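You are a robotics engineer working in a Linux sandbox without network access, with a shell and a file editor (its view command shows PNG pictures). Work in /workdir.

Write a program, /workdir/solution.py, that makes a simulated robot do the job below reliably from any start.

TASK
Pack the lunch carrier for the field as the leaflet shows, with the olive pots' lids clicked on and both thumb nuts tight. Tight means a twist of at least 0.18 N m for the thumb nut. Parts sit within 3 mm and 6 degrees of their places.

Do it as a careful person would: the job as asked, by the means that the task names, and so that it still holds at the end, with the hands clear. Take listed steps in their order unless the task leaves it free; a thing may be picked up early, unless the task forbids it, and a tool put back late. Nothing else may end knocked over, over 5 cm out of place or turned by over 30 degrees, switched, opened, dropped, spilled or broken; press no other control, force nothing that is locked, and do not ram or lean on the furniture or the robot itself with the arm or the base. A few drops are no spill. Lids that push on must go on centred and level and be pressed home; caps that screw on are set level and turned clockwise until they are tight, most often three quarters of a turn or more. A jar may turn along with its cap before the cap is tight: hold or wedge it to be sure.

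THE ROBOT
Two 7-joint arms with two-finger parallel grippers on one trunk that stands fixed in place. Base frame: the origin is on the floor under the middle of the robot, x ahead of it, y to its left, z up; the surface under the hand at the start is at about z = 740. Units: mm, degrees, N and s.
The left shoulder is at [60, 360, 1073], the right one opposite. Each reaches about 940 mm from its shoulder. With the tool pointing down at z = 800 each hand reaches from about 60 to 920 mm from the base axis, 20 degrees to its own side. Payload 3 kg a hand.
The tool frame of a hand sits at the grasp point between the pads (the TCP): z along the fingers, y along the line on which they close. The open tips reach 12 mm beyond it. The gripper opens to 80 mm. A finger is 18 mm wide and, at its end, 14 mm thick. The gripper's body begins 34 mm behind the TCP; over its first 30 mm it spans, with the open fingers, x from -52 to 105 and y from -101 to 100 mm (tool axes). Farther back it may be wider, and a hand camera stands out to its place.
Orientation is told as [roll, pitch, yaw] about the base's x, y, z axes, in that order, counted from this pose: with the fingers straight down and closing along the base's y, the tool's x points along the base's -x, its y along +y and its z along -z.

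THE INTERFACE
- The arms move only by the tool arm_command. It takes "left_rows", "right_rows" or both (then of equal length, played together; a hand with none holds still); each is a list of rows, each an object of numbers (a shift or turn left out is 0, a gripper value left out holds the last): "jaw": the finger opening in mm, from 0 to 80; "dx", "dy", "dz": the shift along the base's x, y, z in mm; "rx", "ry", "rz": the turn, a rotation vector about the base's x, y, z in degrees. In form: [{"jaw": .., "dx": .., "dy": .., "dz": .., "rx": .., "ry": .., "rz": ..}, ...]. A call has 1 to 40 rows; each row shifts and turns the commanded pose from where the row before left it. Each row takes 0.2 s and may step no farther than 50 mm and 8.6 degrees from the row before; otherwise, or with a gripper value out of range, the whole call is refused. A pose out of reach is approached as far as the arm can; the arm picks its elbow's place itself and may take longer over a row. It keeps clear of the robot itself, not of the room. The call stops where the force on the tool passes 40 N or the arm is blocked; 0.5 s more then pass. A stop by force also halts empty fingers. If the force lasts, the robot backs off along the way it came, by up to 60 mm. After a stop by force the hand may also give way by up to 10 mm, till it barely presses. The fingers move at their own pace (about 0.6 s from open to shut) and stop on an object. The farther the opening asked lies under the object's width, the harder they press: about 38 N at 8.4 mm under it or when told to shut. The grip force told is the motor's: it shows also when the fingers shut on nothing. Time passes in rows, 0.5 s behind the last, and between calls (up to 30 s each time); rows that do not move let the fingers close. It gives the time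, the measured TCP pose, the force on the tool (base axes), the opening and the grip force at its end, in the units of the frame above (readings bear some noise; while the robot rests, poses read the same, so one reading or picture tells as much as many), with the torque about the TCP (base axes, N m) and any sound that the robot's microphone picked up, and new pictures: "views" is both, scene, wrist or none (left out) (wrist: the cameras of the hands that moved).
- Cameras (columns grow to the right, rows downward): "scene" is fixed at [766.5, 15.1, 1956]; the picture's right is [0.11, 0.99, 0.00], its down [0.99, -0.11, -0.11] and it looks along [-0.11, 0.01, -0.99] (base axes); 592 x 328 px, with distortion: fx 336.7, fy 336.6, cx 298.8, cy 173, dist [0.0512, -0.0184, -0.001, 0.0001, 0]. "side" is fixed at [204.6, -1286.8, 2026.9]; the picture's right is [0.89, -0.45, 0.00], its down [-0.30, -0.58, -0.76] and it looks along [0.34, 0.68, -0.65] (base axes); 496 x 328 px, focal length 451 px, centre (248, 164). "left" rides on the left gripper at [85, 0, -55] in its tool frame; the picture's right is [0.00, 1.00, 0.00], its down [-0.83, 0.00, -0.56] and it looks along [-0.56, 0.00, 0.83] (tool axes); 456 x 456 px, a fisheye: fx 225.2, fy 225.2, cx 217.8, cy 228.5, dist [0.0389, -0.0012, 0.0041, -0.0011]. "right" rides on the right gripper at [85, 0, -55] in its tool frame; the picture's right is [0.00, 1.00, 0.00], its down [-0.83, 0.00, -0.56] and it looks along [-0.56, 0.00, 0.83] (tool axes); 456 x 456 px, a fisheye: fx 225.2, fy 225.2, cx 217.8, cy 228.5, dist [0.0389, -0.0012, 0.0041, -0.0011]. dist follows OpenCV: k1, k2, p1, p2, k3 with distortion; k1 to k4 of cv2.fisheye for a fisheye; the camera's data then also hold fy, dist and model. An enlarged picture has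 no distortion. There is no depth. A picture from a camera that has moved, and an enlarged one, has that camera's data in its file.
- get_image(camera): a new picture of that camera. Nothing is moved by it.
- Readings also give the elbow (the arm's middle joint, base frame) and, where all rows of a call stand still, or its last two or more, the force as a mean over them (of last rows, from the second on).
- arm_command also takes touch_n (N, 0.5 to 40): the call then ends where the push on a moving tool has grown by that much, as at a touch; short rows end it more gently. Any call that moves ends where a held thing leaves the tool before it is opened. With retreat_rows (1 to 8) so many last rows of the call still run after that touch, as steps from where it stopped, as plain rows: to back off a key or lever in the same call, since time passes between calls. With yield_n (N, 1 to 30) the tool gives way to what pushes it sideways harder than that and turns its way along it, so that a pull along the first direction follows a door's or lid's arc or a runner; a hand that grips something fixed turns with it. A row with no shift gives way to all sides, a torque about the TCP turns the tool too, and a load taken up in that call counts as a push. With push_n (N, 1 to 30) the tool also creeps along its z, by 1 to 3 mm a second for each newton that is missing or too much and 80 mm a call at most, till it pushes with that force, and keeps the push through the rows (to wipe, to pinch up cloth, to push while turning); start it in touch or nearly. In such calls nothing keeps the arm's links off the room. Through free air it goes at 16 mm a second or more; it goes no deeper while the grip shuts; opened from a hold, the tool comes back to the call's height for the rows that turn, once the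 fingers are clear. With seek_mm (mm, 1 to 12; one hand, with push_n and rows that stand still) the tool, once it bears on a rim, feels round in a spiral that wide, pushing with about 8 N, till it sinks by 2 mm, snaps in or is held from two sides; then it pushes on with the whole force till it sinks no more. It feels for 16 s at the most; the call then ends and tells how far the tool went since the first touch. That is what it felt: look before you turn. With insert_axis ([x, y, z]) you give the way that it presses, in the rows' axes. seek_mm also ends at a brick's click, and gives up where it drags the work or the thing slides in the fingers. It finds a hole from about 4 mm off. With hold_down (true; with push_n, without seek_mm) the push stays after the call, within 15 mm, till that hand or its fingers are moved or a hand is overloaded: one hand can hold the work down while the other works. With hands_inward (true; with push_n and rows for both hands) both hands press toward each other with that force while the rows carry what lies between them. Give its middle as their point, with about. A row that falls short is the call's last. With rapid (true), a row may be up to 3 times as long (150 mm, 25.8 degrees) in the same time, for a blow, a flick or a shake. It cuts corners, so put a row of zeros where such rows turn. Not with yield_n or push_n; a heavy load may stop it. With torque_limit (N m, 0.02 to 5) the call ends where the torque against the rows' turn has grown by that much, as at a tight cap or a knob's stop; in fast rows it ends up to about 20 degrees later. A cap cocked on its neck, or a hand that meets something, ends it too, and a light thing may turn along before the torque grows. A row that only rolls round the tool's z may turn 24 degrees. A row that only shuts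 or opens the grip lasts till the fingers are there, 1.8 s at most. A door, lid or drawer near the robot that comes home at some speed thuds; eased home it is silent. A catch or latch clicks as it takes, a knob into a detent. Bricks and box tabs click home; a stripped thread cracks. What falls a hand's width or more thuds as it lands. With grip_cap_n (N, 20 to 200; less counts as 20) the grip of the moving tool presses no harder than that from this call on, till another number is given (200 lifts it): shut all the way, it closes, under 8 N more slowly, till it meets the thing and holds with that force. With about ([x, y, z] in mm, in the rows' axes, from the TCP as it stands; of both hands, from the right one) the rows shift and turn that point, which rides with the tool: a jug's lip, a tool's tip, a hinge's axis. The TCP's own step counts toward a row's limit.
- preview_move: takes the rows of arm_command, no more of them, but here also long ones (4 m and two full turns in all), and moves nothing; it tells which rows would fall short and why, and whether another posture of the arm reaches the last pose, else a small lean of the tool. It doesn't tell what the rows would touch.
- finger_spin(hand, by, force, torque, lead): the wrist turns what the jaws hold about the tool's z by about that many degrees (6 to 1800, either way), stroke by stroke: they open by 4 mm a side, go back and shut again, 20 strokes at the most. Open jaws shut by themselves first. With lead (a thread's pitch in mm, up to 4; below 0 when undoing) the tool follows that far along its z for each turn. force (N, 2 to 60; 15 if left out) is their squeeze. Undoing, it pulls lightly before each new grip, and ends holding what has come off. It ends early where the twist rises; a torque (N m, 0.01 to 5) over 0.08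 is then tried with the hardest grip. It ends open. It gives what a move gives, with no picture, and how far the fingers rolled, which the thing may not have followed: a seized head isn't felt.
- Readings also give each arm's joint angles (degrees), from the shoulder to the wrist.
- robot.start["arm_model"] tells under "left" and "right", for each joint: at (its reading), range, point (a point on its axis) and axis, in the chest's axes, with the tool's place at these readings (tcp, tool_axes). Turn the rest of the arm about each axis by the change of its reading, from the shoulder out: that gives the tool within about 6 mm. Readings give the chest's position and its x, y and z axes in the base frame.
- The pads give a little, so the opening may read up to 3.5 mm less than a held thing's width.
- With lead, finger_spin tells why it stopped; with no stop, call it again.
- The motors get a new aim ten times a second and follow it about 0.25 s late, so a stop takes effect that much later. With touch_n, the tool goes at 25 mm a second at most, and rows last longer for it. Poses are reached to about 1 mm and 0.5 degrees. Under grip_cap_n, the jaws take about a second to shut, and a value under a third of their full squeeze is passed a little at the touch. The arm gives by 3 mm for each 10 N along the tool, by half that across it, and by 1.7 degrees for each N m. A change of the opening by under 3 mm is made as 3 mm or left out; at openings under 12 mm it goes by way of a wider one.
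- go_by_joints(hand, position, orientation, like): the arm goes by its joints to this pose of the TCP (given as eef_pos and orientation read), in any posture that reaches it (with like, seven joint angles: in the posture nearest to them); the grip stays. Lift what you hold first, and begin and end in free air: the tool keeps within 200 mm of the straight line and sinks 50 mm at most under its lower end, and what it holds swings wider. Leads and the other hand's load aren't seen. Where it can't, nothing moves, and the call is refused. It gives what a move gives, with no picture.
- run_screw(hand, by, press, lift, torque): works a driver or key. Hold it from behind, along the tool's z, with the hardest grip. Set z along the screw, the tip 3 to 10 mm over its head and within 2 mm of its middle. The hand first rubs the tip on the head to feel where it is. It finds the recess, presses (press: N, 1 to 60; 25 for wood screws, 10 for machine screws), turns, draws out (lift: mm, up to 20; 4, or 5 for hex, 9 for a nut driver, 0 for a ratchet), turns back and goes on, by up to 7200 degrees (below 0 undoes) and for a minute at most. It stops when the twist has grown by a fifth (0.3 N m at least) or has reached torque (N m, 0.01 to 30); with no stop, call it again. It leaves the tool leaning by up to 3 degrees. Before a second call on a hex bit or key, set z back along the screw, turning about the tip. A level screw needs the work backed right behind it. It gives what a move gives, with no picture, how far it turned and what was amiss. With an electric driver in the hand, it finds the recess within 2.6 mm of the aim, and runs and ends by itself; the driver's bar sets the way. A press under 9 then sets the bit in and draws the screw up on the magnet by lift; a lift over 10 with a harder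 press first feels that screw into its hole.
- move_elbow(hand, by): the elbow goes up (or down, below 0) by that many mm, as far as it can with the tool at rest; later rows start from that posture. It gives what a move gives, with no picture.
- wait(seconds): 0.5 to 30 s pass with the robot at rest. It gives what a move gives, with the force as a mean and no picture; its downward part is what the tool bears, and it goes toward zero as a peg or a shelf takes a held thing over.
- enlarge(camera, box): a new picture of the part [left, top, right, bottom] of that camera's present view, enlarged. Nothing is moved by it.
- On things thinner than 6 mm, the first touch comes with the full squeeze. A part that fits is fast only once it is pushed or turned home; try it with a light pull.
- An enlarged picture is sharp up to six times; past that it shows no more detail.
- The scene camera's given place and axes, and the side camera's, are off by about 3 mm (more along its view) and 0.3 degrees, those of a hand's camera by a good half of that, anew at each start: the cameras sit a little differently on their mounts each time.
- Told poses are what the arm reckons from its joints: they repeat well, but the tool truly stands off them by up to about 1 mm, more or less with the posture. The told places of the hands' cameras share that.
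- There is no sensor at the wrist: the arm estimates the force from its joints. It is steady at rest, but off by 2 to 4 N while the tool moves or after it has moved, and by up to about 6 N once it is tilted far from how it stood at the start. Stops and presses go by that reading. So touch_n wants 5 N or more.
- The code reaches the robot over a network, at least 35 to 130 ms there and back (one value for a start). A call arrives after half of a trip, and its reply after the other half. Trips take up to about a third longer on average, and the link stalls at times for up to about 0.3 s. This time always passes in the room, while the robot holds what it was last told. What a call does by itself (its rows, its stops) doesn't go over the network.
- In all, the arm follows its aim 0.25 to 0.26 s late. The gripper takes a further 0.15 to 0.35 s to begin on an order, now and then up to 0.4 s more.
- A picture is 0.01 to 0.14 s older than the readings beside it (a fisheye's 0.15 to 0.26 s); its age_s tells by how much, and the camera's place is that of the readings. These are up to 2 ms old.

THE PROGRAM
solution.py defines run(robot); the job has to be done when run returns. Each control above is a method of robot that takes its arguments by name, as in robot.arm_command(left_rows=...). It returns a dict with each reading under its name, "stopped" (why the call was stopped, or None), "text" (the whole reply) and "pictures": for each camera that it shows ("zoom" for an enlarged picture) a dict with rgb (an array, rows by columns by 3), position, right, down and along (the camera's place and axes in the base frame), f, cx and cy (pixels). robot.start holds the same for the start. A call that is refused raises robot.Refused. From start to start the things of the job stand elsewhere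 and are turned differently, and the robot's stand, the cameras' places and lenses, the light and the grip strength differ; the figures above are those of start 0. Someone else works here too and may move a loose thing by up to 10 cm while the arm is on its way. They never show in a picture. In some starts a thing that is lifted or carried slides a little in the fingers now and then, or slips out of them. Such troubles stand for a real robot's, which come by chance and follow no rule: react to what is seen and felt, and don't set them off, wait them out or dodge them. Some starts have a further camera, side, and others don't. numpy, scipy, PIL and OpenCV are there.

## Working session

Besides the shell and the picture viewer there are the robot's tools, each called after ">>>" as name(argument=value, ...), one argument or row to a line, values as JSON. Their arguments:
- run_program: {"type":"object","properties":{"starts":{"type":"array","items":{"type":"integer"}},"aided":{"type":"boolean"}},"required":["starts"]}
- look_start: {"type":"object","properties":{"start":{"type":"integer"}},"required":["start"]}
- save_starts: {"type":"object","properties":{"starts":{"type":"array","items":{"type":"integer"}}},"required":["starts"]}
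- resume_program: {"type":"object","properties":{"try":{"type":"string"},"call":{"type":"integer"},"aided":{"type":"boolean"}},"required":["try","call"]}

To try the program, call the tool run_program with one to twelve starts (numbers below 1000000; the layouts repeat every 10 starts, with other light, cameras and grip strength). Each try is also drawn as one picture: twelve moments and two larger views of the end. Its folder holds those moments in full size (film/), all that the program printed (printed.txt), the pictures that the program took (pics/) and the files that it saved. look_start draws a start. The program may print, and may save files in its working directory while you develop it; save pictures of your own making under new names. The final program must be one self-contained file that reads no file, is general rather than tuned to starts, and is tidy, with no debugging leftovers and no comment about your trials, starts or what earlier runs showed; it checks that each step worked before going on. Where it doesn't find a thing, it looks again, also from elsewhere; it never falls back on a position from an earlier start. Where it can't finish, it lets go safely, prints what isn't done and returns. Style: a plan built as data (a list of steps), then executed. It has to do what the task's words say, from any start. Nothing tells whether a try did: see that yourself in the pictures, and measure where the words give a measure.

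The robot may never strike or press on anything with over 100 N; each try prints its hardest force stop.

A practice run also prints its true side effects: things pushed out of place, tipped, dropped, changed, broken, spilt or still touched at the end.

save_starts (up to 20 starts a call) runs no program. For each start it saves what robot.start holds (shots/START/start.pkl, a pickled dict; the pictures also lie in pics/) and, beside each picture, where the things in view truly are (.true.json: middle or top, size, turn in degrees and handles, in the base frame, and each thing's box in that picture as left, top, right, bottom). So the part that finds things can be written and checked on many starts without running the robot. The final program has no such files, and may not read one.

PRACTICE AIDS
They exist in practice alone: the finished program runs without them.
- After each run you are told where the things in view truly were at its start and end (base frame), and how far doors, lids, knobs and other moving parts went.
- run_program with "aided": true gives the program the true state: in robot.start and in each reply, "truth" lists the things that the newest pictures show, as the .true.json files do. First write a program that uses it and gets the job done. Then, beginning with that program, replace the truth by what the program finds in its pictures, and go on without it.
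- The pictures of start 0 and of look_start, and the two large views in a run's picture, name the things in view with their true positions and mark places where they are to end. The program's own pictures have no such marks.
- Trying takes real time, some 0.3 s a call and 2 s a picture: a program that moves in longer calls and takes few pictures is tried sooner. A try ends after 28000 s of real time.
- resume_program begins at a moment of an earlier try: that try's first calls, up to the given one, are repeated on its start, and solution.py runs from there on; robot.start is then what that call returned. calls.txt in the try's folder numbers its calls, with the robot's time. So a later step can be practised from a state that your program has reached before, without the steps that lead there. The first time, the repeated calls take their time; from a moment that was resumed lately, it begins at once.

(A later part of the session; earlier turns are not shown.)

```bash
cd /workdir; cat src/a_geometry.py src/b_parts.py src/c_seeing.py
```

```text
"""Packs the lunch carrier as its leaflet shows.

Lengths are in mm, angles in degrees. A pose is a 4x4 matrix in the base frame. A part's own frame
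sits in the middle of its foot, with x along its ears or its bar.

The hand cameras find the parts by colour and measure them by their outlines. The arms lower
everything by touch, and each step is looked over before the next begins.
"""
import itertools
from dataclasses import dataclass

import cv2
import numpy as np
from numpy.linalg import inv, norm
from scipy.ndimage import gaussian_filter1d
from scipy.optimize import least_squares
from scipy.spatial.transform import Rotation


class Trouble(Exception):
    """Something did not go as expected; the step may be tried again."""


# ---------------------------------------------------------------------------------------- geometry

UP = np.array([0.0, 0.0, 1.0])
TABLE = 740.0


def unit(angle):
    angle = np.radians(angle)
    return np.stack([np.cos(angle), np.sin(angle), 0 * angle], -1)


def bearing(v):
    return np.degrees(np.arctan2(v[..., 1], v[..., 0]))


def wrap(angle, period=360):
    return (angle + period / 2) % period - period / 2


def pose(shift=(0, 0, 0), turn=(0, 0, 0)):
    """The pose (or poses) with this position and rotation vector."""
    shift, turn = np.broadcast_arrays(np.asarray(shift, float), np.asarray(turn, float))
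    result = np.zeros(shift.shape[:-1] + (4, 4))
    result[..., :3, :3] = Rotation.from_rotvec(turn.copy(), degrees=True).as_matrix()
    result[..., :3, 3] = shift
    result[..., 3, 3] = 1
    return result


def upright(position, yaw=0.0):
    return pose(position, np.multiply.outer(yaw, UP))


def hand_pose(position, yaw, pitch=0.0, roll=0.0):
    """A tool pose from the angles in which the robot tells it."""
    return upright(position, yaw) @ pose(turn=(0, pitch, 0)) @ pose(turn=(roll, 0, 0)) @ pose(turn=(0, 180, 0))


def origin(frame):
    return frame[..., :3, 3]


def rotation_vector(frame):
    return Rotation.from_matrix(frame[:3, :3]).as_rotvec(degrees=True)


def carried(frame, points):
    """Points given in a frame, in the axes that the frame is given in."""
    return np.asarray(points, float) @ frame[:3, :3].T + origin(frame)


def raised(frame, by):
    return pose(by * UP) @ frame


def at_height(frame, z):
    return raised(frame, z - origin(frame)[2])


def apart(a, b):
    """The distance between points as seen from above."""
    return norm(np.asarray(a)[..., :2] - np.asarray(b)[..., :2], axis=-1)


def rings(*circles, x=0.0):
    """Points on level circles (radius, height) round an upright axis through (x, 0)."""
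    return np.concatenate([r * unit(np.linspace(0, 360, int(24 + 2.5 * r), endpoint=False)) + [x, 0, h]
                           for r, h in circles])


def lattice(*axes):
    return np.array(list(itertools.product(*axes)), float)


# ------------------------------------------------------------------------------------------- parts

STUD_OFFSET = 79.0      # from the carrier's middle to either rod
STUD_HEIGHT = 190.0
TIN_RADIUS = 65.3


@dataclass(frozen=True, eq=False)
class Kind:
    """What is known of a kind of part: its shape, its looks and how it is held."""
    name: str
    radius: float           # of its footprint
    body: np.ndarray        # points that the hand has to keep clear of
    marks: tuple            # for spotting: (height, least score, [(colour, from radius, to radius, weight)])
    outline: list           # for measuring: [(shade that is stronger inside, samples, points of a convex shape)]
    grips: list = ()        # [(cost, the tool's pose in the part's frame)]
    jaws: tuple = ()        # opening to approach with, to ask for, to read when held, to let go with
    squeeze: float = 20     # N
    eared: bool = False     # goes over both rods, so its yaw counts
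    least_fit: float = 0.22

    @property
    def height(self):
        return self.body[:, 2].max()


def round_grips(tip, pitches, offsets=(0,)):
    """Grips across a round part with the fingertips at this height, leaning and off-centre."""
    grips = []
    for pitch, offset in itertools.product(pitches, offsets):
        cos, sin, _ = unit(pitch)
        grips.append((0.04 * abs(pitch) + 0.15 * abs(offset), hand_pose((6 * sin - offset, 0, tip + 12 * cos), 0, pitch)))
    return grips


def tin(name, marks, shade):
    """A tin is pinched by its wall, with the camera over the nearer ear."""
    ears = [edge for x in (-STUD_OFFSET, STUD_OFFSET)
            for edge in (("cool", 24, rings((10.8, 45.5), x=x)), ("warm", 24, rings((5.4, 45.5), x=x)))]
    grips = [(0.1 * abs(abs(angle - 90) - 23),
              hand_pose(63.5 * unit(angle) + 48 * UP, angle + 90 * np.sign(90 - angle))) for angle in (55, 67, 113, 125)]
    return Kind(name, TIN_RADIUS, rings((62, 54), (62, 44), (62, 30), (66, 54), (65, 30), (65, 10)), marks,
                [(shade, 120, rings((65.1, 53), (64, 0)))] + ears, grips, (20, 0, 4.5, 14), 200, eared=True)


LEANS = (0, -5, 5, -10, 10, -15, 15)

FRAME = Kind("frame", 64, rings((64, 4)),
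             (4, 0.66, [("pale", 0, 60, 0.5), ("pale", 0, 10, 0.5), ("pale", 68, 76, -1)]),
             [("cool", 120, rings((64.2, 4), (64.2, 0)))], eared=True)
RED_TIN = tin("red tin", (45, 0.5, [("red", 0, 62, 1), ("red", 72, 80, -1)]), "red")
BLUE_TIN = tin("blue tin", (45, 0.5, [("blue", 0, 62, 1), ("blue", 72, 80, -1)]), "cool")
CREAM_TIN = tin("cream tin", (50, 0.7, [("pale", 54, 64, 0.6), ("pale", 0, 20, 0.4), ("pale", 72, 80, -1)]), "cool")
PEPPER = Kind("pepper", 20.5, rings((18.5, 36), (20.5, 26), (20.5, 15)),
              (32, 0.55, [("yellow", 15, 20, 1), ("yellow", 0, 9, -0.7), ("yellow", 25, 29, -0.7)]),
              [("green", 100, rings((16.5, 3), (20.4, 17), (20.4, 24), (18, 35))), ("red", 50, rings((13.6, 36)))],
              round_grips(21, LEANS, (0, -4, 4)), (55, 30, 38.5, 43))
POT = Kind("olive pot", 24, rings((24, 28), (24, 15)),
           (26, 0.6, [("cool", 0, 22, 0.6), ("dark", 0, 20, 0.4), ("cool", 28, 34, -1)]),
           [("light", 80, rings((23.8, 28))), ("dark", 80, rings((22.4, 28)))],
           round_grips(20, LEANS, (0, -4, 4)), (62, 39, 47, 52), least_fit=0.45)
POT_LID = Kind("pot lid", 27, rings((27.3, 10), (27.3, 3)),
               (8, 0.55, [("green", 0, 26, 1), ("green", 31, 35, -0.7)]),
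               [("green", 100, rings((26.6, 9.5), (26.6, 0)))],
               round_grips(3.5, LEANS, (0, -4, 4)), (68, 46, 54, 59))
BREAD = Kind("bread", 53, rings((53, 12), (46, 23), (36, 23)),
             (18, 0.44, [("crust", 32, 49, 1), ("crust", 0, 20, -0.7), ("crust", 58, 64, -0.7)]),
             [("crust", 120, rings((51.5, 12), (48, 20), (48, 4))), ("hole", 80, rings((28, 12)))],
             round_grips(7, LEANS), (12, 29, 25, 15))
COVER = Kind("carrier lid", 66, np.concatenate([rings((66, 9)), rings((12.5, 22))]),
             (12, 0.7, [("pale", 25, 62, 0.6), ("dark", 0, 9, 0.4), ("pale", 70, 78, -1)]),
             [("light", 120, rings((65.1, 6))), ("dark", 60, rings((12.8, 21), (12.8, 10)))],
             round_grips(12, LEANS), (40, 16, 25.5, 31))
HANDLE = Kind("handle", 12, np.concatenate([lattice(np.arange(-42, 43, 6), (-7, 7), (20, 41)), lattice(np.arange(-91, 92, 7), (-12, 12), [4])]),
              (5, 0.7, []),
              [("cool", 160, lattice((-91, 91), (-12, 12), (0, 4)))]
              + [("warm", 16, rings((2.9, 4), x=x)) for x in (-STUD_OFFSET, STUD_OFFSET)],
              [(0.04 * abs(roll) + 0.1 * abs(x), hand_pose((x, 0, 34), 0, 0, roll) @ pose(-4 * UP))
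               for roll in (0, -6, 6, -12, 12) for x in (0, -12, 12)], (30, 0, 14, 26), 200, eared=True)
NUT = Kind("thumb nut", 13, rings((13, 13)),
           (11, 0.6, [("yellow", 4, 12, 1), ("yellow", 17, 23, -1.5), ("dark", 4, 12, -0.3)]),
           [("yellow", 80, rings((12.5, 13), (12.5, 0))), ("dark", 30, rings((2.55, 13)))],
           round_grips(4, (0,)), (40, 0, 25, 32), 25)
KINDS = (FRAME, RED_TIN, BLUE_TIN, CREAM_TIN, PEPPER, POT, POT_LID, BREAD, COVER, HANDLE, NUT)

# From above, a stud's tip is a grey disc in a bright chamfer on the grey shoulder of its rod.
STUD = Kind("stud", 4.5, rings(*lattice([4.5], np.arange(10, 191, 9))), (),
            [("dark", 40, rings((1.48, STUD_HEIGHT))), ("light", 40, rings((2.5, STUD_HEIGHT - 1)))], least_fit=0.4)


@dataclass(eq=False)
class Thing:
    kind: Kind
    pose: np.ndarray

    @property
    def place(self):
        return origin(self.pose)

    def body(self):
        return carried(self.pose, self.kind.body)

    def footprint(self):
        points = level_grid(self.place, 96, 6).reshape(-1, 3)
        return points[self.room(points) < 3]

    def room(self, points):
        """How far these points lie outside its footprint, ears and bar included."""
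        local = carried(inv(self.pose), points)[..., :2]
        room = norm(local, axis=-1) - self.kind.radius
        if self.kind.eared:
            room = np.minimum(room, np.hypot(np.maximum(abs(local[..., 0]) - STUD_OFFSET, 0), local[..., 1]) - 13)
        return room


# ------------------------------------------------------------------------------------------ seeing

SHADES = {
    "light": lambda light, rg, gb: light,
    "dark": lambda light, rg, gb: -light,
    "red": lambda light, rg, gb: rg,
    "yellow": lambda light, rg, gb: gb,
    "green": lambda light, rg, gb: np.minimum(-rg, gb),
    "warm": lambda light, rg, gb: rg + gb,
    "cool": lambda light, rg, gb: -rg - gb,
    "crust": lambda light, rg, gb: light + gb,
    "hole": lambda light, rg, gb: -light - gb,
}


def camera_pose(data):
    frame = pose(data["position"])
    frame[:3, :3] = Rotation.from_matrix(np.transpose([data[k] for k in ("right", "down", "along")])).as_matrix()
    return frame


class Picture:
    """A hand camera's picture with the pose that it was taken from."""

    def __init__(self, data, camera):
        self.data, self.camera, self.eye = data, camera, origin(camera)
        self.fisheye = data.get("model") == "fisheye"
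        red, green, blue = np.log(cv2.GaussianBlur(data["rgb"].astype(np.float32), (0, 0), 0.6) + 6).transpose(2, 0, 1)
        self.tone = np.dstack([(red + green + blue) / 3, red - green, green - blue])

    def project(self, points):
        data = self.data
        local = carried(inv(self.camera), points)
        if self.fisheye:
            radius = norm(local[..., :2], axis=-1) + 1e-9
            angle = np.arctan2(radius, local[..., 2])
            scale = angle * np.polyval([*data["dist"][::-1], 1], angle ** 2) / radius
        else:
            scale = 1 / np.maximum(local[..., 2], 1)
        return local[..., :2] * scale[..., None] * [data["f"], data.get("fy", data["f"])] + [data["cx"], data["cy"]]

    def shows(self, points):
        pixels, size = self.project(points), np.array(self.tone.shape[1::-1])
        inside = ((pixels > 4) & (pixels < size - 5)).all(-1)
        return inside & (norm(pixels - size / 2, axis=-1) < 0.52 * size[0]) if self.fisheye else inside

    def tones(self, points):
        """Log brightness, red over green and green over blue, where a 2D array of points is seen."""
        pixels = self.project(points).astype(np.float32)
        return cv2.remap(self.tone, pixels, None, cv2.INTER_LINEAR).transpose(2, 0, 1)

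    def contrast(self, shade, points, outward):
        """From -1 to 1: how much stronger the shade is inside these edge points than outside."""
        inner, outer = (SHADES[shade](*self.tones(points + side * outward)) for side in (-1, 1))
        return (inner - outer) / (abs(inner - outer) + 0.1)


def ramp(x, low, high):
    return np.clip((x - low) / (high - low), 0, 1)


def colours(picture, points, wood):
    """How well each colour, as it differs from the table's wood, matches what is seen at these points."""
    light, rg, gb = picture.tones(points) - wood[:, None, None]
    cool = ramp(-rg - gb, 0.1, 0.25) * ramp(-gb, 0.02, 0.1)
    rough = cv2.blur(abs(light - cv2.blur(light, (3, 3))), (3, 3))
    return {"red": ramp(rg, 0.3, 0.55), "blue": ramp(-rg, 0.2, 0.35) * ramp(-gb, 0.3, 0.45),
            "green": ramp(-rg, 0.22, 0.32) * ramp(gb, -0.2, -0.1), "yellow": ramp(gb - rg, 0.08, 0.22),
            "cool": cool, "pale": cool * ramp(light, -0.6, -0.3), "dark": ramp(-light, 0.15, 0.45),
            "crust": ramp(rough, 0.008, 0.02) * ramp(cv2.blur(rg + gb, (3, 3)), -0.05, 0.08)}


def level_grid(middle, half, cell=2.0):
    steps = np.arange(-half, half + 1, cell)
    return lattice(steps, steps, [0]).reshape(len(steps), -1, 3) + middle


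def spot(picture, wood, kind, middle, reach):
    """(score, thing) for all that looks like this kind and stands within reach of the middle, on its level."""
    height, least, marks = kind.marks
    cells = level_grid(middle + height * UP, reach + 100)
    seen = colours(picture, cells, wood)
    offsets = level_grid(0, 100)
    yaws = np.arange(0, 180, 5.0)

    def mean(colour, mask):
        return cv2.filter2D(seen[colour], -1, mask.astype(np.float32) / mask.sum())

    if kind is HANDLE:
        scores = []
        for yaw in yaws:
            along, across = abs(offsets @ unit(yaw)), abs(offsets @ unit(yaw + 90))
            scores.append(mean("cool", (along > 45) & (along < 90) & (across < 11))
                          - 1.3 * mean("cool", (along < 100) & (across < 24) & ((along > 94) | (across > 16))))
        score = np.max(scores, 0)
    else:
        radius = norm(offsets, axis=-1)
        score = sum(weight * mean(colour, (radius >= inner) & (radius <= outer)) for colour, inner, outer, weight in marks)
    found = []
    for i, j in np.argwhere((score == cv2.dilate(score, np.ones((13, 13)))) & (score > least) & (apart(cells, middle) < reach)):
        yaw = 0.0
        if kind is HANDLE:
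            yaw = yaws[np.argmax([s[i, j] for s in scores])]
        elif kind.eared:
            ears = colours(picture, cells[i, j] + unit(yaws)[:, None] * np.r_[-88:-73, 74:89][:, None], wood)["pale"]
            yaw = yaws[gaussian_filter1d(ears.mean(1), 1, mode="wrap").argmax()]
        found.append((score[i, j], Thing(kind, upright(cells[i, j] - height * UP, yaw))))
    return found


def silhouette(points, eye, count):
    """Evenly spaced points on the outline of a convex shape as the eye sees it, with their outward normals."""
    middle = points.mean(0)
    rays = points - eye
    flat = rays @ np.linalg.svd([middle - eye])[2][1:].T / (rays @ (middle - eye))[:, None] * norm(middle - eye) ** 2
    corners = points[cv2.convexHull(flat.astype(np.float32), returnPoints=False)[:, 0]]
    sides = np.roll(corners, -1, 0) - corners
    ends = np.cumsum(norm(sides, axis=1))
    spaced = (np.arange(count) + 0.5) / count * ends[-1]
    i = np.searchsorted(ends, spaced)
    along = sides[i] / norm(sides[i], axis=1, keepdims=True)
    edge = corners[i] + sides[i] - along * (ends[i] - spaced)[:, None]
    normal = np.cross(along, edge - eye)
    return edge, normal / norm(normal, axis=1, keepdims=True) * np.sign(((edge - middle) * normal).sum(1, keepdims=True))


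def fit(picture, outline, guess, reach, free=(0, 1), axes=None):
    """The pose near the guess at which an outline matches the picture best, and how well (0 to 1).

    free lists what may change, of the shifts (0 to 2) and turns (3 to 5) in the given axes (the part's own
    if left out). A search over a grid comes first, then least squares on the nearest edges.
    """
    axes = guess if axes is None else axes
    size = max(norm(carried(inv(axes) @ guess, points), axis=1).max() for _, _, points in outline)
    twists = np.diag([1, 1, 1] + [1 / size] * 3)[list(free)]
    middle = carried(guess, outline[0][2].mean(0))
    pixel = 1 / norm(np.diff(picture.project([middle, middle + picture.camera[:3, 0]]), axis=0))
    steps = np.linspace(-1, 1, int(2500 ** (1 / len(free))) | 1)
    for span in (reach, reach / 4, 0, 0, 0):
        edges = []
        for shade, count, points in outline:
            edge, normal = silhouette(carried(guess, points), picture.eye, count // 2 if span else count)
            local = carried(inv(axes), edge)
            motion = (twists[:, None, :3] + np.cross(twists[:, None, 3:], local)) @ axes[:3, :3].T
            edges.append((shade, edge, normal, motion))
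        if span:
            trials = span * lattice(*[steps] * len(free))
            width = max(0.7 * span * (steps[1] - steps[0]), 1.5 * pixel)
            score = sum((picture.contrast(shade, edge + np.tensordot(trials, motion, 1), width * normal)
                         * picture.shows(edge)).sum(1) for shade, edge, normal, motion in edges)
            change = trials[np.argmax(score - 0.1 * norm(trials, axis=1) / span)]
        else:
            offsets = np.linspace(-1, 1, 61) * max(1.2, 3 * pixel)
            strength = np.hstack([picture.contrast(shade, edge + offsets[:, None, None] * normal, 1.5 * pixel * normal)
                                  for shade, edge, normal, _ in edges])
            strength = gaussian_filter1d(strength, 0.7 * pixel / (offsets[1] - offsets[0]), axis=0)
            shown = np.concatenate([picture.shows(edge) for _, edge, _, _ in edges])
            miss = offsets[strength.argmax(0)]
            weight = shown * strength.max(0).clip(0) * (1 - (miss / offsets[-1]) ** 2)
            lever = np.hstack([(motion * normal).sum(-1) for _, _, normal, motion in edges]) * weight
            change = np.linalg.solve(lever @ lever.T + 0.3 * np.eye(len(free)), lever @ (weight * miss))
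        twist = change @ twists
        guess = axes @ pose(twist[:3], np.degrees(twist[3:])) @ inv(axes) @ guess
    return guess, weight.sum() / max(shown.sum(), len(shown) / 3)


def solve_mount(sightings, point):
    """How a camera sits off its told pose, from (picture, point as seen in it) pairs of one fixed point.

    Also gives the largest miss that is left.
    """
    def misses(values):
        mount, result = pose(values[:3], values[3:6]), []
        for picture, seen in sightings:
            ray = carried(inv(picture.camera), seen)
            local = carried(inv(camera_pose(picture.data) @ mount), point + values[6:])
            result.append(local[:2] - ray[:2] / ray[2] * local[2])
        return np.ravel(result)

    spread = np.array([1.5, 1.5, 1.5, 0.25, 0.25, 0.25, 20, 20, 1])
    values = least_squares(lambda v: np.r_[misses(v) / 0.2, v / spread], np.zeros(9)).x
    return pose(values[:3], values[3:6]), abs(misses(values)).max()
```

```bash
cd /workdir; cat src/d_arm.py; cat dev/debug.py; cat dev/build.sh
```

```text
# -------------------------------------------------------------------------------------------- arms

FINGERTIP = 12.0    # beyond the TCP


def box_distance(*excess):
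    excess = np.stack(np.broadcast_arrays(*excess))
    return norm(np.maximum(excess, 0), axis=0) + np.minimum(excess.max(0), 0)


class Arm:
    """One arm with its gripper and camera."""

    def __init__(self, robot, side):
        self.robot, self.side, self.sign = robot, side, 1 if side == "left" else -1
        self.shoulder = np.array([60, 360 * self.sign, 1073.0])
        self.held = None            # the kind of part in the fingers
        self.grip = None            # the tool's pose in that part's frame
        self.seen_held = None       # that part's pose in the tool's frame, as the camera last saw it
        self.mount = pose()         # how the camera sits off its told pose
        self.sounds = ""
        self.floor = TABLE + STUD_HEIGHT + 16   # fingertips and whatever they hold travel above this
        self.read(robot.start)
        self.lens = robot.start["pictures"][side]
        self.lens_on_tool = inv(self.pose) @ camera_pose(self.lens)

    def read(self, reply):
        self.pose = hand_pose(reply[f"{self.side}_eef_pos"], *reply[f"{self.side}_orientation"][::-1])
        self.gap = reply[f"{self.side}_finger_gap"]
        self.force = np.array(reply[f"{self.side}_wrist_force"])
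        self.sounds += " ".join(line for line in reply["text"].splitlines() if line.startswith("heard"))
        return reply

    @property
    def place(self):
        return origin(self.pose)

    def twist(self, tool):
        """How far the wrist's last joint is from the middle of its range."""
        return wrap(bearing(tool[..., :3, 1]) - 90 - bearing(origin(tool) - self.shoulder) + 45 * self.sign)

    def slack(self, tool):
        """How much reach the arm has to spare."""
        axis = tool[..., :3, 2]
        to_wrist = origin(tool) - 207 * axis - self.shoulder
        along = (to_wrist * axis).sum(-1)
        return 719.4 - np.hypot(along, np.sqrt((to_wrist ** 2).sum(-1) - along ** 2) - 88)

    def reaches(self, tool, spare=6):
        return (self.slack(tool) > spare) & (abs(self.twist(tool)) < 150)

    def clearance(self, tool, gap, points):
        """The least distance of these points from fingers, gripper body, camera and wrist."""
        x, y, z = carried(inv(tool), points).T
        flare = ramp(-z, 5, 22)
        return np.min([
            box_distance(abs(x) - 9 - 1.5 * flare, np.maximum(gap / 2 - abs(y), abs(y) - gap / 2 - 14 - 11.5 * flare), z - FINGERTIP),
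            box_distance(abs(x) - 20 - 12 * ramp(-z, 34, 74), abs(y) - 101, z + 34),
            box_distance(abs(x + 40) - 12, abs(y) - 18, z + 43),
            box_distance(abs(x - 60) - 45, abs(y) - 13, z + 48),
            box_distance(np.hypot(x, y) - 46, z + 106),
            box_distance(abs(x) - 35, abs(y - 45 * self.sign) - 47, z + 108)], initial=99)

    def command(self, rows, **options):
        """Plays rows, as many as there are; tells whether a touch ended them."""
        for first in range(0, len(rows), 40):
            reply = self.read(self.robot.arm_command(**{f"{self.side}_rows": rows[first:first + 40]}, **options))
            if self.held and not self.holds(self.held):
                lost, self.held = self.held, None
                raise Trouble(f"the {lost.name} has left the fingers")
            if reply["stopped"] and "touch_n" not in options:
                raise Trouble(reply["stopped"])
            if reply["stopped"]:
                return True
        return False

    def holds(self, kind):
        return abs(self.gap - kind.jaws[2]) < 3.2

    def jaw(self, opening, **options):
        self.command([{"jaw": float(opening)}], **options)

    def shift(self, by, step=10.0, **options):
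        count = int(np.ceil(norm(by) / step))
        return self.command([dict(zip(("dx", "dy", "dz"), map(float, np.divide(by, count))))] * count, **options)

    def angles(self, tool):
        """Yaw, pitch and roll, the yaw taken within the wrist's range."""
        angles = Rotation.from_matrix((tool @ pose(turn=(0, 180, 0)))[:3, :3]).as_euler("ZYX", degrees=True)
        middle = bearing(origin(tool) - self.shoulder) - 45 * self.sign
        return np.r_[wrap(angles[0] - middle) + middle, angles[1:]]

    def go(self, goal, step=40.0, rest=2, **options):
        """Moves straight to a pose and rests there for some rows."""
        start, end = self.angles(self.pose), self.angles(goal)
        way = origin(goal) - self.place
        count = int(max(norm(way) / step, norm(end - start) / 7.5)) + 1
        turns = [hand_pose((0, 0, 0), *angles) for angles in np.linspace(start, end, count + 1)]
        rows = [dict(zip(("dx", "dy", "dz", "rx", "ry", "rz"), map(float, np.r_[way / count, rotation_vector(b @ inv(a))])))
                for a, b in zip(turns, turns[1:])]
        return self.command(rows + [{"dx": 0.0}] * rest, **options)

    def settle(self, goal):
        """Takes out what is left of the error after a move."""
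        for _ in range(3):
            if norm(origin(goal) - self.place) > 0.35 or norm(rotation_vector(inv(self.pose) @ goal)) > 0.25:
                self.go(goal, step=5)

    def overhead(self, tool, grip=None):
        """The pose (or poses) at travel height over this one."""
        grip = self.grip if grip is None and self.held else grip
        top = tool.copy()
        top[..., 2, 3] = np.maximum(top[..., 2, 3], self.floor + (FINGERTIP if grip is None else max(FINGERTIP, grip[2, 3])))
        return top

    def drawn_in(self, tool):
        return pose(unit(bearing(self.shoulder - origin(tool))) * max(0, 3 - self.slack(tool))) @ tool

    def rise(self):
        top = self.drawn_in(self.overhead(self.pose))
        if origin(top)[2] - self.place[2] > 70:
            self.shift(50 * UP)
        if origin(top)[2] - self.place[2] > 3:
            self.go(top, step=30, rest=1)

    def travel(self, goal):
        """Goes up, and across to above the goal."""
        self.rise()
        self.go(self.drawn_in(self.overhead(goal)))

    def descend(self, goal):
        """Comes down through what should be free air."""
        for _ in range(2):
            if not self.go(goal, step=5, touch_n=7):
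                return self.settle(goal)
            self.shift(4 * UP)
        raise Trouble("something is in the way")

    def lower(self, height, beyond):
        """Feels its way down over this height and a little beyond, slowly at first and at last."""
        levels = np.minimum.accumulate([height, max(height - 24, 8), 8, -beyond])
        for drop, step in zip(-np.diff(levels), (1.5, 5, 1)):
            if drop > 0.2 and self.shift(-drop * UP, step, touch_n=5):
                return

    def park(self):
        rest = hand_pose((520, 420 * self.sign, 1050), 0)
        if norm(origin(rest) - self.place) > 20:
            self.travel(rest)

    def view(self, point, distance, yaw=None, pitches=(0, 15, 30)):
        """Brings the camera straight over a point, turned as near to the yaw as the arm allows."""
        yaw = self.angles(self.pose)[0] if yaw is None else yaw
        yaws = np.arange(0, 360, 5.0)
        for pitch in pitches:
            tools = hand_pose((0, 0, 0), yaws, pitch)
            tools[:, :3, 3] = point + distance * UP - origin(tools @ self.lens_on_tool)
            tools = self.overhead(tools)
            possible = self.reaches(tools, 10)
            if possible.any():
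                self.rise()
                return self.go(tools[possible][abs(wrap(yaws[possible] - yaw)).argmin()], rest=3)
        raise Trouble(f"the {self.side} camera can't get over {np.round(point)}")

    def photo(self, point=None, radius=0.0):
        """A picture from where the arm rests: the whole view, or enlarged round a point."""
        if point is not None:
            expected = Picture(self.lens, self.pose @ self.lens_on_tool)
            half = max(38, radius * self.lens["f"] / norm(point - expected.eye))
            if half < 130:
                size = np.array(expected.tone.shape[1::-1])
                middle = np.clip(expected.project(point), half, size - half)
                box = [int(edge) for edge in np.r_[middle - half, middle + half]]
                data = self.robot.enlarge(camera=self.side, box=box)["pictures"]["zoom"]
                return Picture(data, camera_pose(data) @ self.mount)
        data = self.robot.get_image(camera=self.side)["pictures"][self.side]
        return Picture(data, camera_pose(data) @ self.mount)

    def measure(self, kind, guess, reach, free=None, axes=None, edges=None):
        """A part's pose by its outline (or the first few edges of it) in a close picture; None if it isn't there."""
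        outline = kind.outline[:edges]
        points = carried(guess, np.concatenate([points for _, _, points in outline]))
        middle = (points.min(0) + points.max(0)) / 2
        picture = self.photo(middle, norm(points - middle, axis=1).max() + reach + 3)
        found, score = fit(picture, outline, guess, reach, free or ((0, 1, 5) if kind.eared else (0, 1)), axes)
        return found if score > kind.least_fit else None



# ======================= debug layer
import pickle, time, traceback
np.set_printoptions(precision=2, suppress=True, linewidth=200)
LOG = []; STATE = dict(step="", calls=0, reply=None)
class Spy:
    def __init__(s, robot): s._r = robot; s.start = robot.start; s.Refused = robot.Refused
    def __getattr__(s, name):
        def call(**k):
            r = getattr(s._r, name)(**k); STATE["calls"] += 1; STATE["reply"] = r
            if name not in ("enlarge", "get_image"): STATE["moves"] = STATE.get("moves", 0) + 1
            if r.get("stopped"): print("    stop:", r["stopped"][:28], r["stopped"][28:][:60] if "changed by as much" not in r["stopped"] else "touch", [r[a + "_eef_pos"] for a in ("left", "right") if a + "_rows" in k or k.get("hand") == a], [r[a + "_wrist_force"] for a in ("left", "right") if a + "_rows" in k])
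            for l in r["text"].splitlines():
                if l.startswith("heard"): print("    " + l)
            return r
        return call
def truth_near(name_pose):
    t = (STATE["reply"] or {}).get("truth")
    if not t: return ""
    t = t["things"] if isinstance(t, dict) else t
    if not t: return ""
    o = min(t, key=lambda o: norm(np.r_[o["centre"][:2], o["foot_top_z"][0]] - origin(name_pose)))
    d = origin(name_pose) - np.r_[o["centre"][:2], o["foot_top_z"][0]]
    return f" | {o['name']} err {d.round(1)} yaw {o['yaw']} tilt {o['tilt']}" if norm(d) < 25 else ""
_fit = fit
def fit(picture, outline, guess, reach, free=(0, 1), axes=None):
    found, score = _fit(picture, outline, guess, reach, free, axes)
    name = [k.name for k in KINDS + (STUD,) if k.outline[0] is outline[0]][0]
    d = inv(guess if axes is None else axes) @ found @ inv(guess) @ (guess if axes is None else axes)
    print(f"  #{STATE['calls']} {'hand' if axes is not None else 'fit'} {name} {score:.2f} at {origin(found).round(1)} yaw {bearing(found[:3,0]):.1f} d {np.r_[origin(d), rotation_vector(d)][list(free)]}" + (truth_near(found) if name != "stud" else ""))
    LOG.append(dict(n=STATE["calls"], step=STATE["step"], name=name, edges=len(outline), camera=picture.camera, data={k: v for k, v in picture.data.items() if k != "rgb"}, guess=guess, found=found, score=score, reach=reach, free=free, axes=axes, truth=(STATE["reply"] or {}).get("truth")))
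    return found, score
_solve = solve_mount
def solve_mount(sightings, point):
    m, miss = _solve(sightings, point); print("  mount", origin(m), rotation_vector(m), "miss %.2f" % miss, len(sightings)); return m, miss
_do = Packer.do
def do(self, step):
    STATE["step"] = f"{step.action} {step.name}"; print(f"== {STATE['step']} (move {STATE.get('moves', 0)})")
    return _do(self, step)
Packer.do = do
_choose = Packer.choose_grip
def choose_grip(self, arm, kind, grips, stations, skip=None):
    c = _choose(self, arm, kind, grips, stations, skip); pts = self.obstacles(skip)
    print("  grip", kind.name, [(arm.angles(p @ c[0]).round().tolist(), round(float(arm.clearance(p @ c[0], g, pts)), 1)) for p, (_, g) in zip(c[1:], stations)]); return c
Packer.choose_grip = choose_grip
_refresh = Packer.refresh
def refresh(self, arm):
    old = list(self.loose); _refresh(self, arm)
    new = [t for t in self.loose if not any(o.kind is t.kind and apart(o.place, t.place) < 15 for o in old)]
    gone = [t for t in old if not any(o.kind is t.kind and apart(o.place, t.place) < 15 for o in self.loose)]
    if new or gone: print(f"  #{STATE['calls']} new", [(t.kind.name, *t.place[:2].round().astype(int).tolist()) for t in new], "gone", [(t.kind.name, *t.place[:2].round().astype(int).tolist()) for t in gone])
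Packer.refresh = refresh
_lower = Arm.lower
def lower(self, height, beyond):
    z = self.place[2]; p = self.place.copy(); _lower(self, height, beyond); print(f"  lowered: left {height - (z - self.place[2]):.1f} side {(self.place - p)[:2]} F {self.force} gap {self.gap}")
Arm.lower = lower
_run = run
def run(robot):
    t0 = time.time()
    import contextlib, io
    out = io.StringIO()
    with contextlib.redirect_stdout(out):
        try: _run(Spy(robot))
        except Exception: print(traceback.format_exc())
    open("dbg.txt", "w").write(out.getvalue())
    print("\n".join(l[:150] for l in out.getvalue().splitlines() if l and not l.startswith(("  ", "==")))[-700:])
    pickle.dump(LOG, open("log.pkl", "wb"))
    print("calls", STATE["calls"], "real", int(time.time() - t0), "clock", STATE["reply"].get("clock"))
#!/bin/sh
cd /workdir
cat src/a_geometry.py src/b_parts.py src/c_seeing.py src/d_arm.py src/e_packer.py > dev/prog.py
cat dev/prog.py "$@" > solution.py
python3 -m py_compile solution.py && wc -l solution.py
```

```bash
cd /workdir; cat src/e_packer.py
```

```text
# ---------------------------------------------------------------------------------------- the plan

@dataclass(frozen=True)
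class Step:
    action: str             # a method of Packer
    hand: str
    name: str = ""          # of the part that it deals with
    kind: Kind = None
    on: str = "frame"       # the packed part that takes it
    at: tuple = (0, 0, 0)   # its seat on that part (x to the right, y ahead); for a slide, where the carrier goes
    within: float = 2.0     # how closely it has to sit; for a slide, how far from its first place it may end


# The carrier is slid to where both hands reach all of a tin, and back before the last tin is filled.
WORK_PLACE = (760, 0, TABLE)
END_PLACE = (780, 6, TABLE)
PLAN = [
    Step("survey", "left"),
    Step("calibrate", "right", "right stud"),
    Step("calibrate", "left", "left stud"),
    Step("put", "left", "red tin", RED_TIN, at=(0, 0, 5), within=2.8),
    Step("slide", "left", "red tin", at=WORK_PLACE, within=150),
    Step("put", "left", "far right pepper", PEPPER, "red tin", (26, 26, 7)),
    Step("put", "left", "far left pepper", PEPPER, "red tin", (-26, 26, 7)),
    Step("put", "left", "near right pepper", PEPPER, "red tin", (26, -26, 7)),
    Step("put", "left", "near left pepper", PEPPER, "red tin", (-26, -26, 7)),
    Step("put", "right", "blue tin", BLUE_TIN, at=(0, 0, 55), within=2.8),
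    Step("put", "right", "left pot", POT, "blue tin", (-31.5, 0, 7)),
    Step("put", "right", "right pot", POT, "blue tin", (31.5, 0, 7)),
    Step("put", "right", "left pot's lid", POT_LID, "left pot", (0, 0, 22), within=1.5),
    Step("press", "right", "left pot's lid"),
    Step("put", "right", "right pot's lid", POT_LID, "right pot", (0, 0, 22), within=1.5),
    Step("press", "right", "right pot's lid"),
    Step("put", "left", "cream tin", CREAM_TIN, at=(0, 0, 105), within=2.8),
    Step("slide", "left", "cream tin", at=END_PLACE, within=40),
    Step("put", "right", "bread", BREAD, "cream tin", (0, 0, 7)),
    Step("put", "right", "carrier lid", COVER, "cream tin", (0, 0, 50)),
    Step("put", "left", "handle", HANDLE, at=(0, 0, 178), within=2.8),
    Step("put", "right", "right nut", NUT, "right stud", (0, 0, 186.5)),
    Step("tighten", "right", "right nut"),
    Step("put", "left", "left nut", NUT, "left stud", (0, 0, 186.5)),
    Step("tighten", "left", "left nut"),
]

TRIES = 6
STUDS = ("left stud", "right stud")
SEARCH = [0 * UP] * 2 + [radius * unit(137.5 * i) for i, radius in enumerate(np.linspace(0.9, 2.4, 12))]
FINGERTIP_GRIPS = [(0.04 * abs(pitch), hand_pose(POT_LID.height * UP, 0, pitch) @ pose((9 * np.sign(pitch), 0, -FINGERTIP)))
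                   for pitch in LEANS]


# ---------------------------------------------------------------------------------------- the work

class Packer:
    """Keeps track of where things are and carries out the steps."""

    def __init__(self, robot):
        self.robot = robot
        self.arms = {side: Arm(robot, side) for side in ("left", "right")}
        self.loose = []         # things seen on the table
        self.first_seen = []    # the same, before anything was moved
        self.packed = {}        # the carrier's parts by name
        self.home = None        # where the carrier stood at first
        self.tried = None       # the step and the seat of the latest try to put a part

    def do(self, step):
        for _ in range(TRIES):
            try:
                return getattr(self, step.action)(self.use(self.arms[step.hand]), step)
            except Trouble as trouble:
                print(f"{step.action} {step.name}: {trouble}")
                self.let_go()
        raise Trouble(f"gave up on: {step.action} {step.name}")

    def use(self, arm):
        self.other(arm).park()
        return arm

    def other(self, arm):
        return self.arms["right" if arm.side == "left" else "left"]

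    def let_go(self):
        """Puts whatever is held down on the table and takes the hands up."""
        for arm, _ in itertools.product(self.arms.values(), range(3)):
            try:
                if arm.held:
                    self.set_down(arm, arm.place)
                arm.rise()
            except Trouble as trouble:
                print(f"letting go: {trouble}")

    # Finding things

    def scan(self, arm, kinds, level=TABLE):
        """The things of these kinds that the hand's camera shows on a level, and the picture."""
        picture = arm.photo()
        middle = np.r_[picture.eye[:2] + 70 * unit(bearing(arm.place - picture.eye))[:2], level]
        wood = np.median(picture.tones(level_grid((max(middle[0], 680), middle[1], TABLE), 130, 4)), axis=(1, 2))
        found = [f for kind in kinds for f in spot(picture, wood, kind, middle, 0.7 * (picture.eye[2] - level))]
        things = []
        for _, thing in sorted(found, key=lambda f: -f[0]):
            if picture.shows(thing.body()).mean() > 0.9 and all(t.room(thing.place) > 0.5 * thing.kind.radius for t in things):
                things.append(thing)
        return things, picture

    def behind_carrier(self, eye, thing):
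        if not self.packed:
            return False
        top = max(t.place[2] + t.kind.height for t in self.packed.values() if t.kind is not STUD)
        sight = np.linspace(thing.place, thing.place + (eye - thing.place) * (top - TABLE) / (eye[2] - TABLE), 12)
        return self.packed["frame"].room(sight).min() < 5

    def refresh(self, arm):
        """Brings the list of loose things up to date with what the hand's camera shows."""
        wanted = {step.kind for step in PLAN if step.kind and step.name not in self.packed}
        things, picture = self.scan(arm, [k for k in KINDS if k in wanted or not self.packed])
        things = [t for t in things if not self.behind_carrier(picture.eye, t)]
        self.loose = things + [old for old in self.loose
                               if (apart(old.place, picture.eye) > 90 or self.behind_carrier(picture.eye, old))
                               and all(t.room(old.place) > 0.5 * old.kind.radius for t in things)]

    def look_round(self, arm, x=740):
        for hand in (self.other(arm), arm):
            self.use(hand)
            for y in (370, 120):
                hand.rise()
                hand.go(hand_pose((x, y * hand.sign, 1080), 0), rest=3)
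                self.refresh(hand)

    def find(self, arm, kind):
        """Measures the loose thing of a kind that is handiest; gives the arm that is to take it and the thing."""
        far = [740, 800, 660]
        for _ in range(8):
            known = [t for t in self.loose if t.kind is kind]
            if not known and not far:
                break
            if not known:
                self.look_round(arm, far.pop(0))
                continue
            thing = min(known, key=lambda t: apart(t.place, self.packed["frame"].place))
            reach = [apart(thing.place, a.shoulder) - kind.radius for a in (arm, self.other(arm))]
            taker = self.use(arm if reach[0] < max(770, reach[1]) else self.other(arm))
            thing = self.find_again(taker, thing)
            if thing:
                return taker, thing
        raise Trouble(f"no {kind.name} is to be found")

    def find_again(self, arm, thing):
        """A loose thing as measured from straight above; None if it is no longer there."""
        arm.view(thing.place, 290)
        self.refresh(arm)
        for seen in [t for t in self.loose if t.kind is thing.kind and apart(t.place, thing.place) < 25]:
            found = arm.measure(seen.kind, seen.pose, 12)
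            if found is not None:
                seen.pose = found
                return seen
            self.loose.remove(seen)
        return None

    def move_carrier(self, motion):
        for thing in self.packed.values():
            thing.pose = motion @ thing.pose

    def measure_packed(self, arm, name):
        """Where a packed part stands now, from straight above; None if it isn't about where it was."""
        thing = self.packed[name]
        arm.view(thing.place + thing.kind.height * UP, 90 + 2 * thing.kind.radius)
        return arm.measure(thing.kind, thing.pose, 12, (0, 1), edges=1 if thing.kind.eared else None)

    def locate(self, arm, name):
        """The pose of a packed part, with all else of the carrier brought along; the frame's goes by its studs."""
        names = STUDS if name == "frame" else (name,)
        for _ in range(2):
            found = [self.measure_packed(arm, n) for n in names]
            if all(f is not None for f in found):
                old, new = np.array([self.packed[n].place for n in names]), origin(np.array(found))
                if abs(apart(*new[[0, -1]]) - apart(*old[[0, -1]])) < 2:
                    yaw = bearing(new[-1] - new[0]) - bearing(old[-1] - old[0])
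                    self.move_carrier(upright(new.mean(0), yaw) @ pose(-old.mean(0)))
                    return self.packed[name].pose
            self.look_for_carrier(arm)
        raise Trouble(f"the {name} isn't where it should be")

    def look_for_carrier(self, arm):
        """Spots the carrier anew by its uppermost wide part."""
        top = [t for t in self.packed.values() if t.kind.radius > 60][-1]
        arm.view(top.place, 330)
        for seen in self.scan(arm, [top.kind], top.place[2])[0][:1]:
            yaw = wrap(bearing(seen.pose[:3, 0]) - bearing(top.pose[:3, 0]), 180) if top.kind.eared else 0
            self.move_carrier(upright(seen.place, yaw) @ pose(-top.place))

    # Choosing how to hold things

    def obstacles(self, skip):
        """Points of all other things, and of a fence behind the farthest parts, where the leaflet stands."""
        fence = lattice([0], np.arange(-600, 601, 8), TABLE + np.array([20, 60, 100]))
        fence[:, 0] = np.max([np.where(abs(fence[:, 1] - t.place[1]) < 200, t.place[0] + t.kind.radius + 15, 880)
                              for t in self.first_seen + self.loose], axis=0)
        return np.concatenate([fence] + [t.body() for t in [*self.loose, *self.packed.values()] if t is not skip])

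    def choose_grip(self, arm, kind, grips, stations, skip=None):
        """The grip with the most room at all stations (pose, jaw opening), and the part's pose to go with it at each."""
        points = self.obstacles(skip)
        turns = upright((0, 0, 0), np.array([0, 180]) if kind.eared else np.arange(0, 360, 5))
        best, choice = -2.0, None
        for cost, grip in sorted(grips, key=lambda g: g[0]):
            merit, poses, twist = 6 - cost, [], 0
            for station, gap in stations:
                if merit <= best:
                    break
                tools = station @ turns @ grip
                near = points[(apart(points, origin(station)) < 130 + kind.radius) & (points[:, 2] > origin(tools)[0, 2] - 20)]
                possible = arm.reaches(tools) & arm.reaches(arm.overhead(tools, grip), 3 if origin(station)[2] > TABLE + 2 else -15)
                room = np.array([min(arm.clearance(t, gap, near), 9) if ok else -99 for t, ok in zip(tools, possible)])
                i = np.argmax(room - 0.002 * abs(arm.twist(tools) - twist))
                merit, twist = min(merit, room[i] - cost), arm.twist(tools[i])
                poses.append(station @ turns[i])
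            if merit > best:
                best, choice = merit, (grip, *poses)
        if choice is None:
            raise Trouble(f"there is no room to handle the {kind.name}")
        return choice

    def carrier_track(self):
        """The frame at places along the way that it is slid."""
        frame = self.packed["frame"]
        return [Thing(FRAME, pose(way) @ frame.pose) for way in np.linspace(0 * UP, WORK_PLACE - frame.place, 5)]

    def free_poses(self, kind, near, arms):
        """Poses on the table for a part, clear of the others and in reach of these arms; the best first."""
        seen = np.concatenate([t.footprint() for t in self.first_seen])
        low, high = seen.min(0), seen.max(0)
        places = lattice(np.arange(low[0], high[0], 12), np.arange(low[1], high[1], 12), [TABLE])
        places = places[np.all([apart(places, arm.shoulder) < 780 for arm in arms], axis=0)]
        rated = []
        for yaw in (0, 45, 90, 135) if kind.eared else (0,):
            points = places[:, None] + Thing(kind, upright((0, 0, 0), yaw)).footprint()
            room = np.min([t.room(points) for t in self.loose] + [t.room(points) - 10 for t in self.carrier_track()], axis=(0, 2))
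            fine = (room > 6) & ((points[..., :2] >= low[:2]) & (points[..., :2] <= high[:2])).all((1, 2))
            rated += [(0.1 * apart(place, near) - min(r, 35), upright(place, yaw)) for place, r in zip(places[fine], room[fine])]
        return [place for _, place in sorted(rated, key=lambda r: r[0])]

    # Handling things

    def take(self, arm, thing, grip, opening):
        """Grips a thing where it stands, after a last look that it is still there."""
        kind, tool = thing.kind, thing.pose @ grip
        arm.travel(tool)
        arm.sounds = ""
        arm.jaw(opening)
        arm.descend(raised(tool, 30))
        if thing in self.loose:
            seen = arm.measure(kind, thing.pose, 8)
            if seen is None or apart(origin(seen), thing.place) > 4:
                raise Trouble(f"the {kind.name} has been moved")
        arm.descend(tool)
        arm.jaw(kind.jaws[1], grip_cap_n=kind.squeeze)
        if not arm.holds(kind):
            arm.jaw(opening)
            raise Trouble(f"the fingers haven't got the {kind.name}")
        arm.held, arm.grip = kind, grip

    def held_pose(self, arm, guess):
        """The held part's pose in the tool's frame, as the camera sees it."""
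        seen = arm.measure(arm.held, arm.pose @ guess, 9, (0, 2, 4), arm.pose)
        if seen is None:
            raise Trouble(f"the {arm.held.name} doesn't sit in the fingers as it did")
        return inv(arm.pose) @ seen

    def lift(self, arm, thing, grip, opening):
        self.take(arm, thing, grip, opening)
        self.loose = [t for t in self.loose if t is not thing]
        arm.seen_held = self.held_pose(arm, inv(grip))
        arm.rise()

    def allow_for_sliding(self, arm):
        """Compares how the part sits in the fingers with how it sat when it was gripped."""
        seen = self.held_pose(arm, arm.seen_held)
        if norm(carried(seen, arm.held.body) - carried(arm.seen_held, arm.held.body), axis=1).max() > 2.5:
            arm.grip, arm.seen_held = arm.grip @ arm.seen_held @ inv(seen), seen

    def insert(self, arm, seat):
        """Lowers the held part into its seat, feeling round where it catches on the way."""
        kind = arm.held
        ear_height = 0 if kind is HANDLE else 43
        height = TABLE + STUD_HEIGHT + 5 - ear_height - origin(seat)[2] if kind.eared else 25
        arm.travel(seat @ arm.grip)
        arm.descend(raised(seat @ arm.grip, height))
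        for shift in SEARCH:
            self.allow_for_sliding(arm)
            goal = pose(shift) @ seat @ arm.grip
            arm.settle(raised(goal, height))
            arm.lower(height, 4)
            height = arm.place[2] - origin(goal)[2]
            if height < -2.8:
                raise Trouble(f"the {kind.name} meets nothing in its seat")
            if height < 1.8:
                return
            arm.shift(8 * UP)
            height = arm.place[2] - origin(goal)[2]
        raise Trouble(f"the {kind.name} doesn't go into its seat")

    def release(self, arm):
        kind, arm.held = arm.held, None
        arm.shift(2 * UP)
        arm.jaw(kind.jaws[3])
        arm.rise()

    def set_down(self, arm, near, arms=None):
        """Sets the held part down on a free place of the table."""
        kind = arm.held
        for place in self.free_poses(kind, near, arms or [arm])[:200:4]:
            try:
                _, goal = self.choose_grip(arm, kind, [(0, arm.grip)], [(place, max(kind.jaws[2:]))])
                break
            except Trouble:
                continue
        else:
            raise Trouble(f"there is no free place for the {kind.name}")
        arm.travel(goal @ arm.grip)
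        arm.descend(raised(goal @ arm.grip, 20))
        arm.lower(20, 12)
        self.release(arm)
        self.loose.append(Thing(kind, goal))

    def move_aside(self, arm, thing, near, arms):
        grip, thing.pose = self.choose_grip(arm, thing.kind, thing.kind.grips, [(thing.pose, thing.kind.jaws[0])], thing)
        self.lift(arm, thing, grip, thing.kind.jaws[0])
        self.set_down(arm, near, arms)

    # The steps

    def survey(self, arm, step):
        """Finds the parts on the table, and the frame among them."""
        for x in (740, 800, 660):
            self.look_round(arm, x)
            frames = [t for t in self.loose if t.kind is FRAME]
            if frames:
                break
        else:
            raise Trouble("the frame is not to be found")
        frame = self.find_again(self.use(self.arms["right"]), frames[0])
        if frame is None:
            raise Trouble("the frame has been moved")
        self.first_seen = [Thing(t.kind, t.pose) for t in self.loose]
        self.loose.remove(frame)
        self.home = frame.place.copy()
        carrier = upright(frame.place, wrap(bearing(frame.pose[:3, 0]) + 90, 180) - 90)
        self.packed = {"frame": Thing(FRAME, carrier),
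                       "left stud": Thing(STUD, carrier @ pose((-STUD_OFFSET, 0, 0))),
                       "right stud": Thing(STUD, carrier @ pose((STUD_OFFSET, 0, 0)))}

    def calibrate(self, arm, step):
        """Finds how the hand's camera sits on its mount, by looking at a stud from several sides."""
        stud = self.locate(arm, step.name)
        tip = carried(stud, STUD_HEIGHT * UP)
        sightings = []
        for side, distance, pitch in ((95, 90, 0), (95, 130, 30), (95, 200, 0), (180, 230, 0), (180, 90, 0),
                                      (180, 130, 30), (265, 130, 30), (265, 200, 0), (265, 90, 0)):
            arm.view(tip, distance, bearing(tip - arm.shoulder) + side * arm.sign, (pitch, 15, 30))
            picture = arm.photo(tip, 15)
            seen, score = fit(picture, STUD.outline, stud, 10)
            if score > STUD.least_fit:
                sightings.append((picture, carried(seen, STUD_HEIGHT * UP)))
        if len(sightings) < 6:
            raise Trouble("the stud is not to be made out")
        mount, miss = solve_mount(sightings, tip)
        if miss > 1.2:
            raise Trouble("the views of the stud don't agree")
        arm.mount = mount

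    def put(self, arm, step):
        """Brings a part to its seat, and sets it right until a look shows that it sits there."""
        kind, seat = step.kind, self.tried[1] if self.tried and self.tried[0] is step else None
        for _ in range(5):
            thing = None if seat is None else self.look_at_seat(arm, kind, seat)
            if thing and apart(thing.place, origin(seat)) < step.within:
                self.packed[step.name] = thing
                for hand in self.arms.values():
                    hand.floor = max(hand.floor, thing.place[2] + kind.height + 16)
                return
            opening = kind.jaws[3] if thing else kind.jaws[0]
            if thing is None:
                seat = self.locate(arm, step.on) @ pose(step.at)
                taker, thing = self.find(arm, kind)
                if taker is not arm:
                    self.move_aside(taker, thing, arm.shoulder + [600, 0, 0], self.arms.values())
                    self.use(arm)
                    continue
            grip, turned, thing.pose = self.choose_grip(arm, kind, kind.grips, [(seat, max(kind.jaws[2:]) - 2), (thing.pose, opening)], thing)
            self.tried = step, seat
            self.lift(arm, thing, grip, opening)
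            self.insert(arm, turned)
            self.release(arm)
        raise Trouble(f"the {kind.name} doesn't stay in its place")

    def look_at_seat(self, arm, kind, seat):
        """The part as it stands in or beside its seat; None if it isn't there."""
        arm.view(origin(seat) + kind.height * UP, 90 + 2 * (STUD_OFFSET if kind.eared else kind.radius))
        found = arm.measure(kind, seat, 10, (0, 1), edges=1 if kind.eared else None)
        return None if found is None else Thing(kind, found)

    def slide(self, arm, step):
        """Slides the carrier over the table by the wall of its top tin."""
        tin = self.packed[step.name]
        goal = step.at - self.home
        way = self.home + goal * min(1, step.within / norm(goal)) - self.packed["frame"].place
        if norm(way) < 4:
            return
        for thing in list(self.loose):
            path = np.concatenate([thing.footprint() - share * way for share in (0.5, 0.75, 1)])
            if self.packed["frame"].room(path).min() < 4:
                taker = self.use(min(self.arms.values(), key=lambda a: apart(a.shoulder, thing.place)))
                thing = self.find_again(taker, thing)
                if thing:
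                    self.move_aside(taker, thing, thing.place, [taker])
        self.use(arm)
        grip, facing = self.choose_grip(arm, tin.kind, tin.kind.grips, [(tin.pose, 14)], tin)
        self.take(arm, Thing(tin.kind, facing), grip, tin.kind.jaws[0])
        arm.shift(way, step=4)
        self.move_carrier(pose(way))
        self.release(arm)
        self.locate(arm, "frame")

    def press(self, arm, step):
        """Presses a pot's lid with the shut fingertips, harder and harder, until it snaps on."""
        lid = self.packed[step.name]
        if "snap" not in arm.sounds:
            grip, turned = self.choose_grip(arm, POT_LID, FINGERTIP_GRIPS, [(lid.pose, 0)], lid)
            arm.travel(turned @ grip)
            arm.jaw(0, grip_cap_n=20)
            arm.descend(raised(turned @ grip, 8))
            free = arm.force[2]
            arm.lower(8, 4)
            for _ in range(12):
                if "snap" in arm.sounds or arm.force[2] - free > 30:
                    break
                arm.shift(-2.5 * UP, step=1)
            arm.shift(35 * UP)
            arm.rise()
        if "snap" not in arm.sounds:
            raise Trouble("the lid hasn't snapped on")

    def tighten(self, arm, step):
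        """Spins a nut down its stud with a light twist, then pulls it tight in short turns."""
        nut = self.packed[step.name]
        grip, nut.pose = self.choose_grip(arm, NUT, NUT.grips, [(nut.pose, NUT.jaws[0])], nut)
        self.take(arm, nut, grip, NUT.jaws[0])
        arm.held = None
        for by, torque in ((900, 0.07), (20, 0.26)):
            for _ in range(4):
                reply = arm.read(self.robot.finger_spin(hand=arm.side, by=by, force=15, torque=torque, lead=0.8))
                print(by, torque, reply["stopped"], reply.get("fingers rolled"), arm.place)
                if reply["stopped"]:
                    break
        arm.rise()


def run(robot):
    packer = Packer(robot)
    left = list(PLAN)
    try:
        while left:
            packer.do(left[0])
            left.pop(0)
    except (Trouble, robot.Refused) as trouble:
        print(trouble)
        packer.let_go()
        print("Not done:", "; ".join(f"{step.action} {step.name}" for step in left))
    for arm in packer.arms.values():
        arm.park()
```

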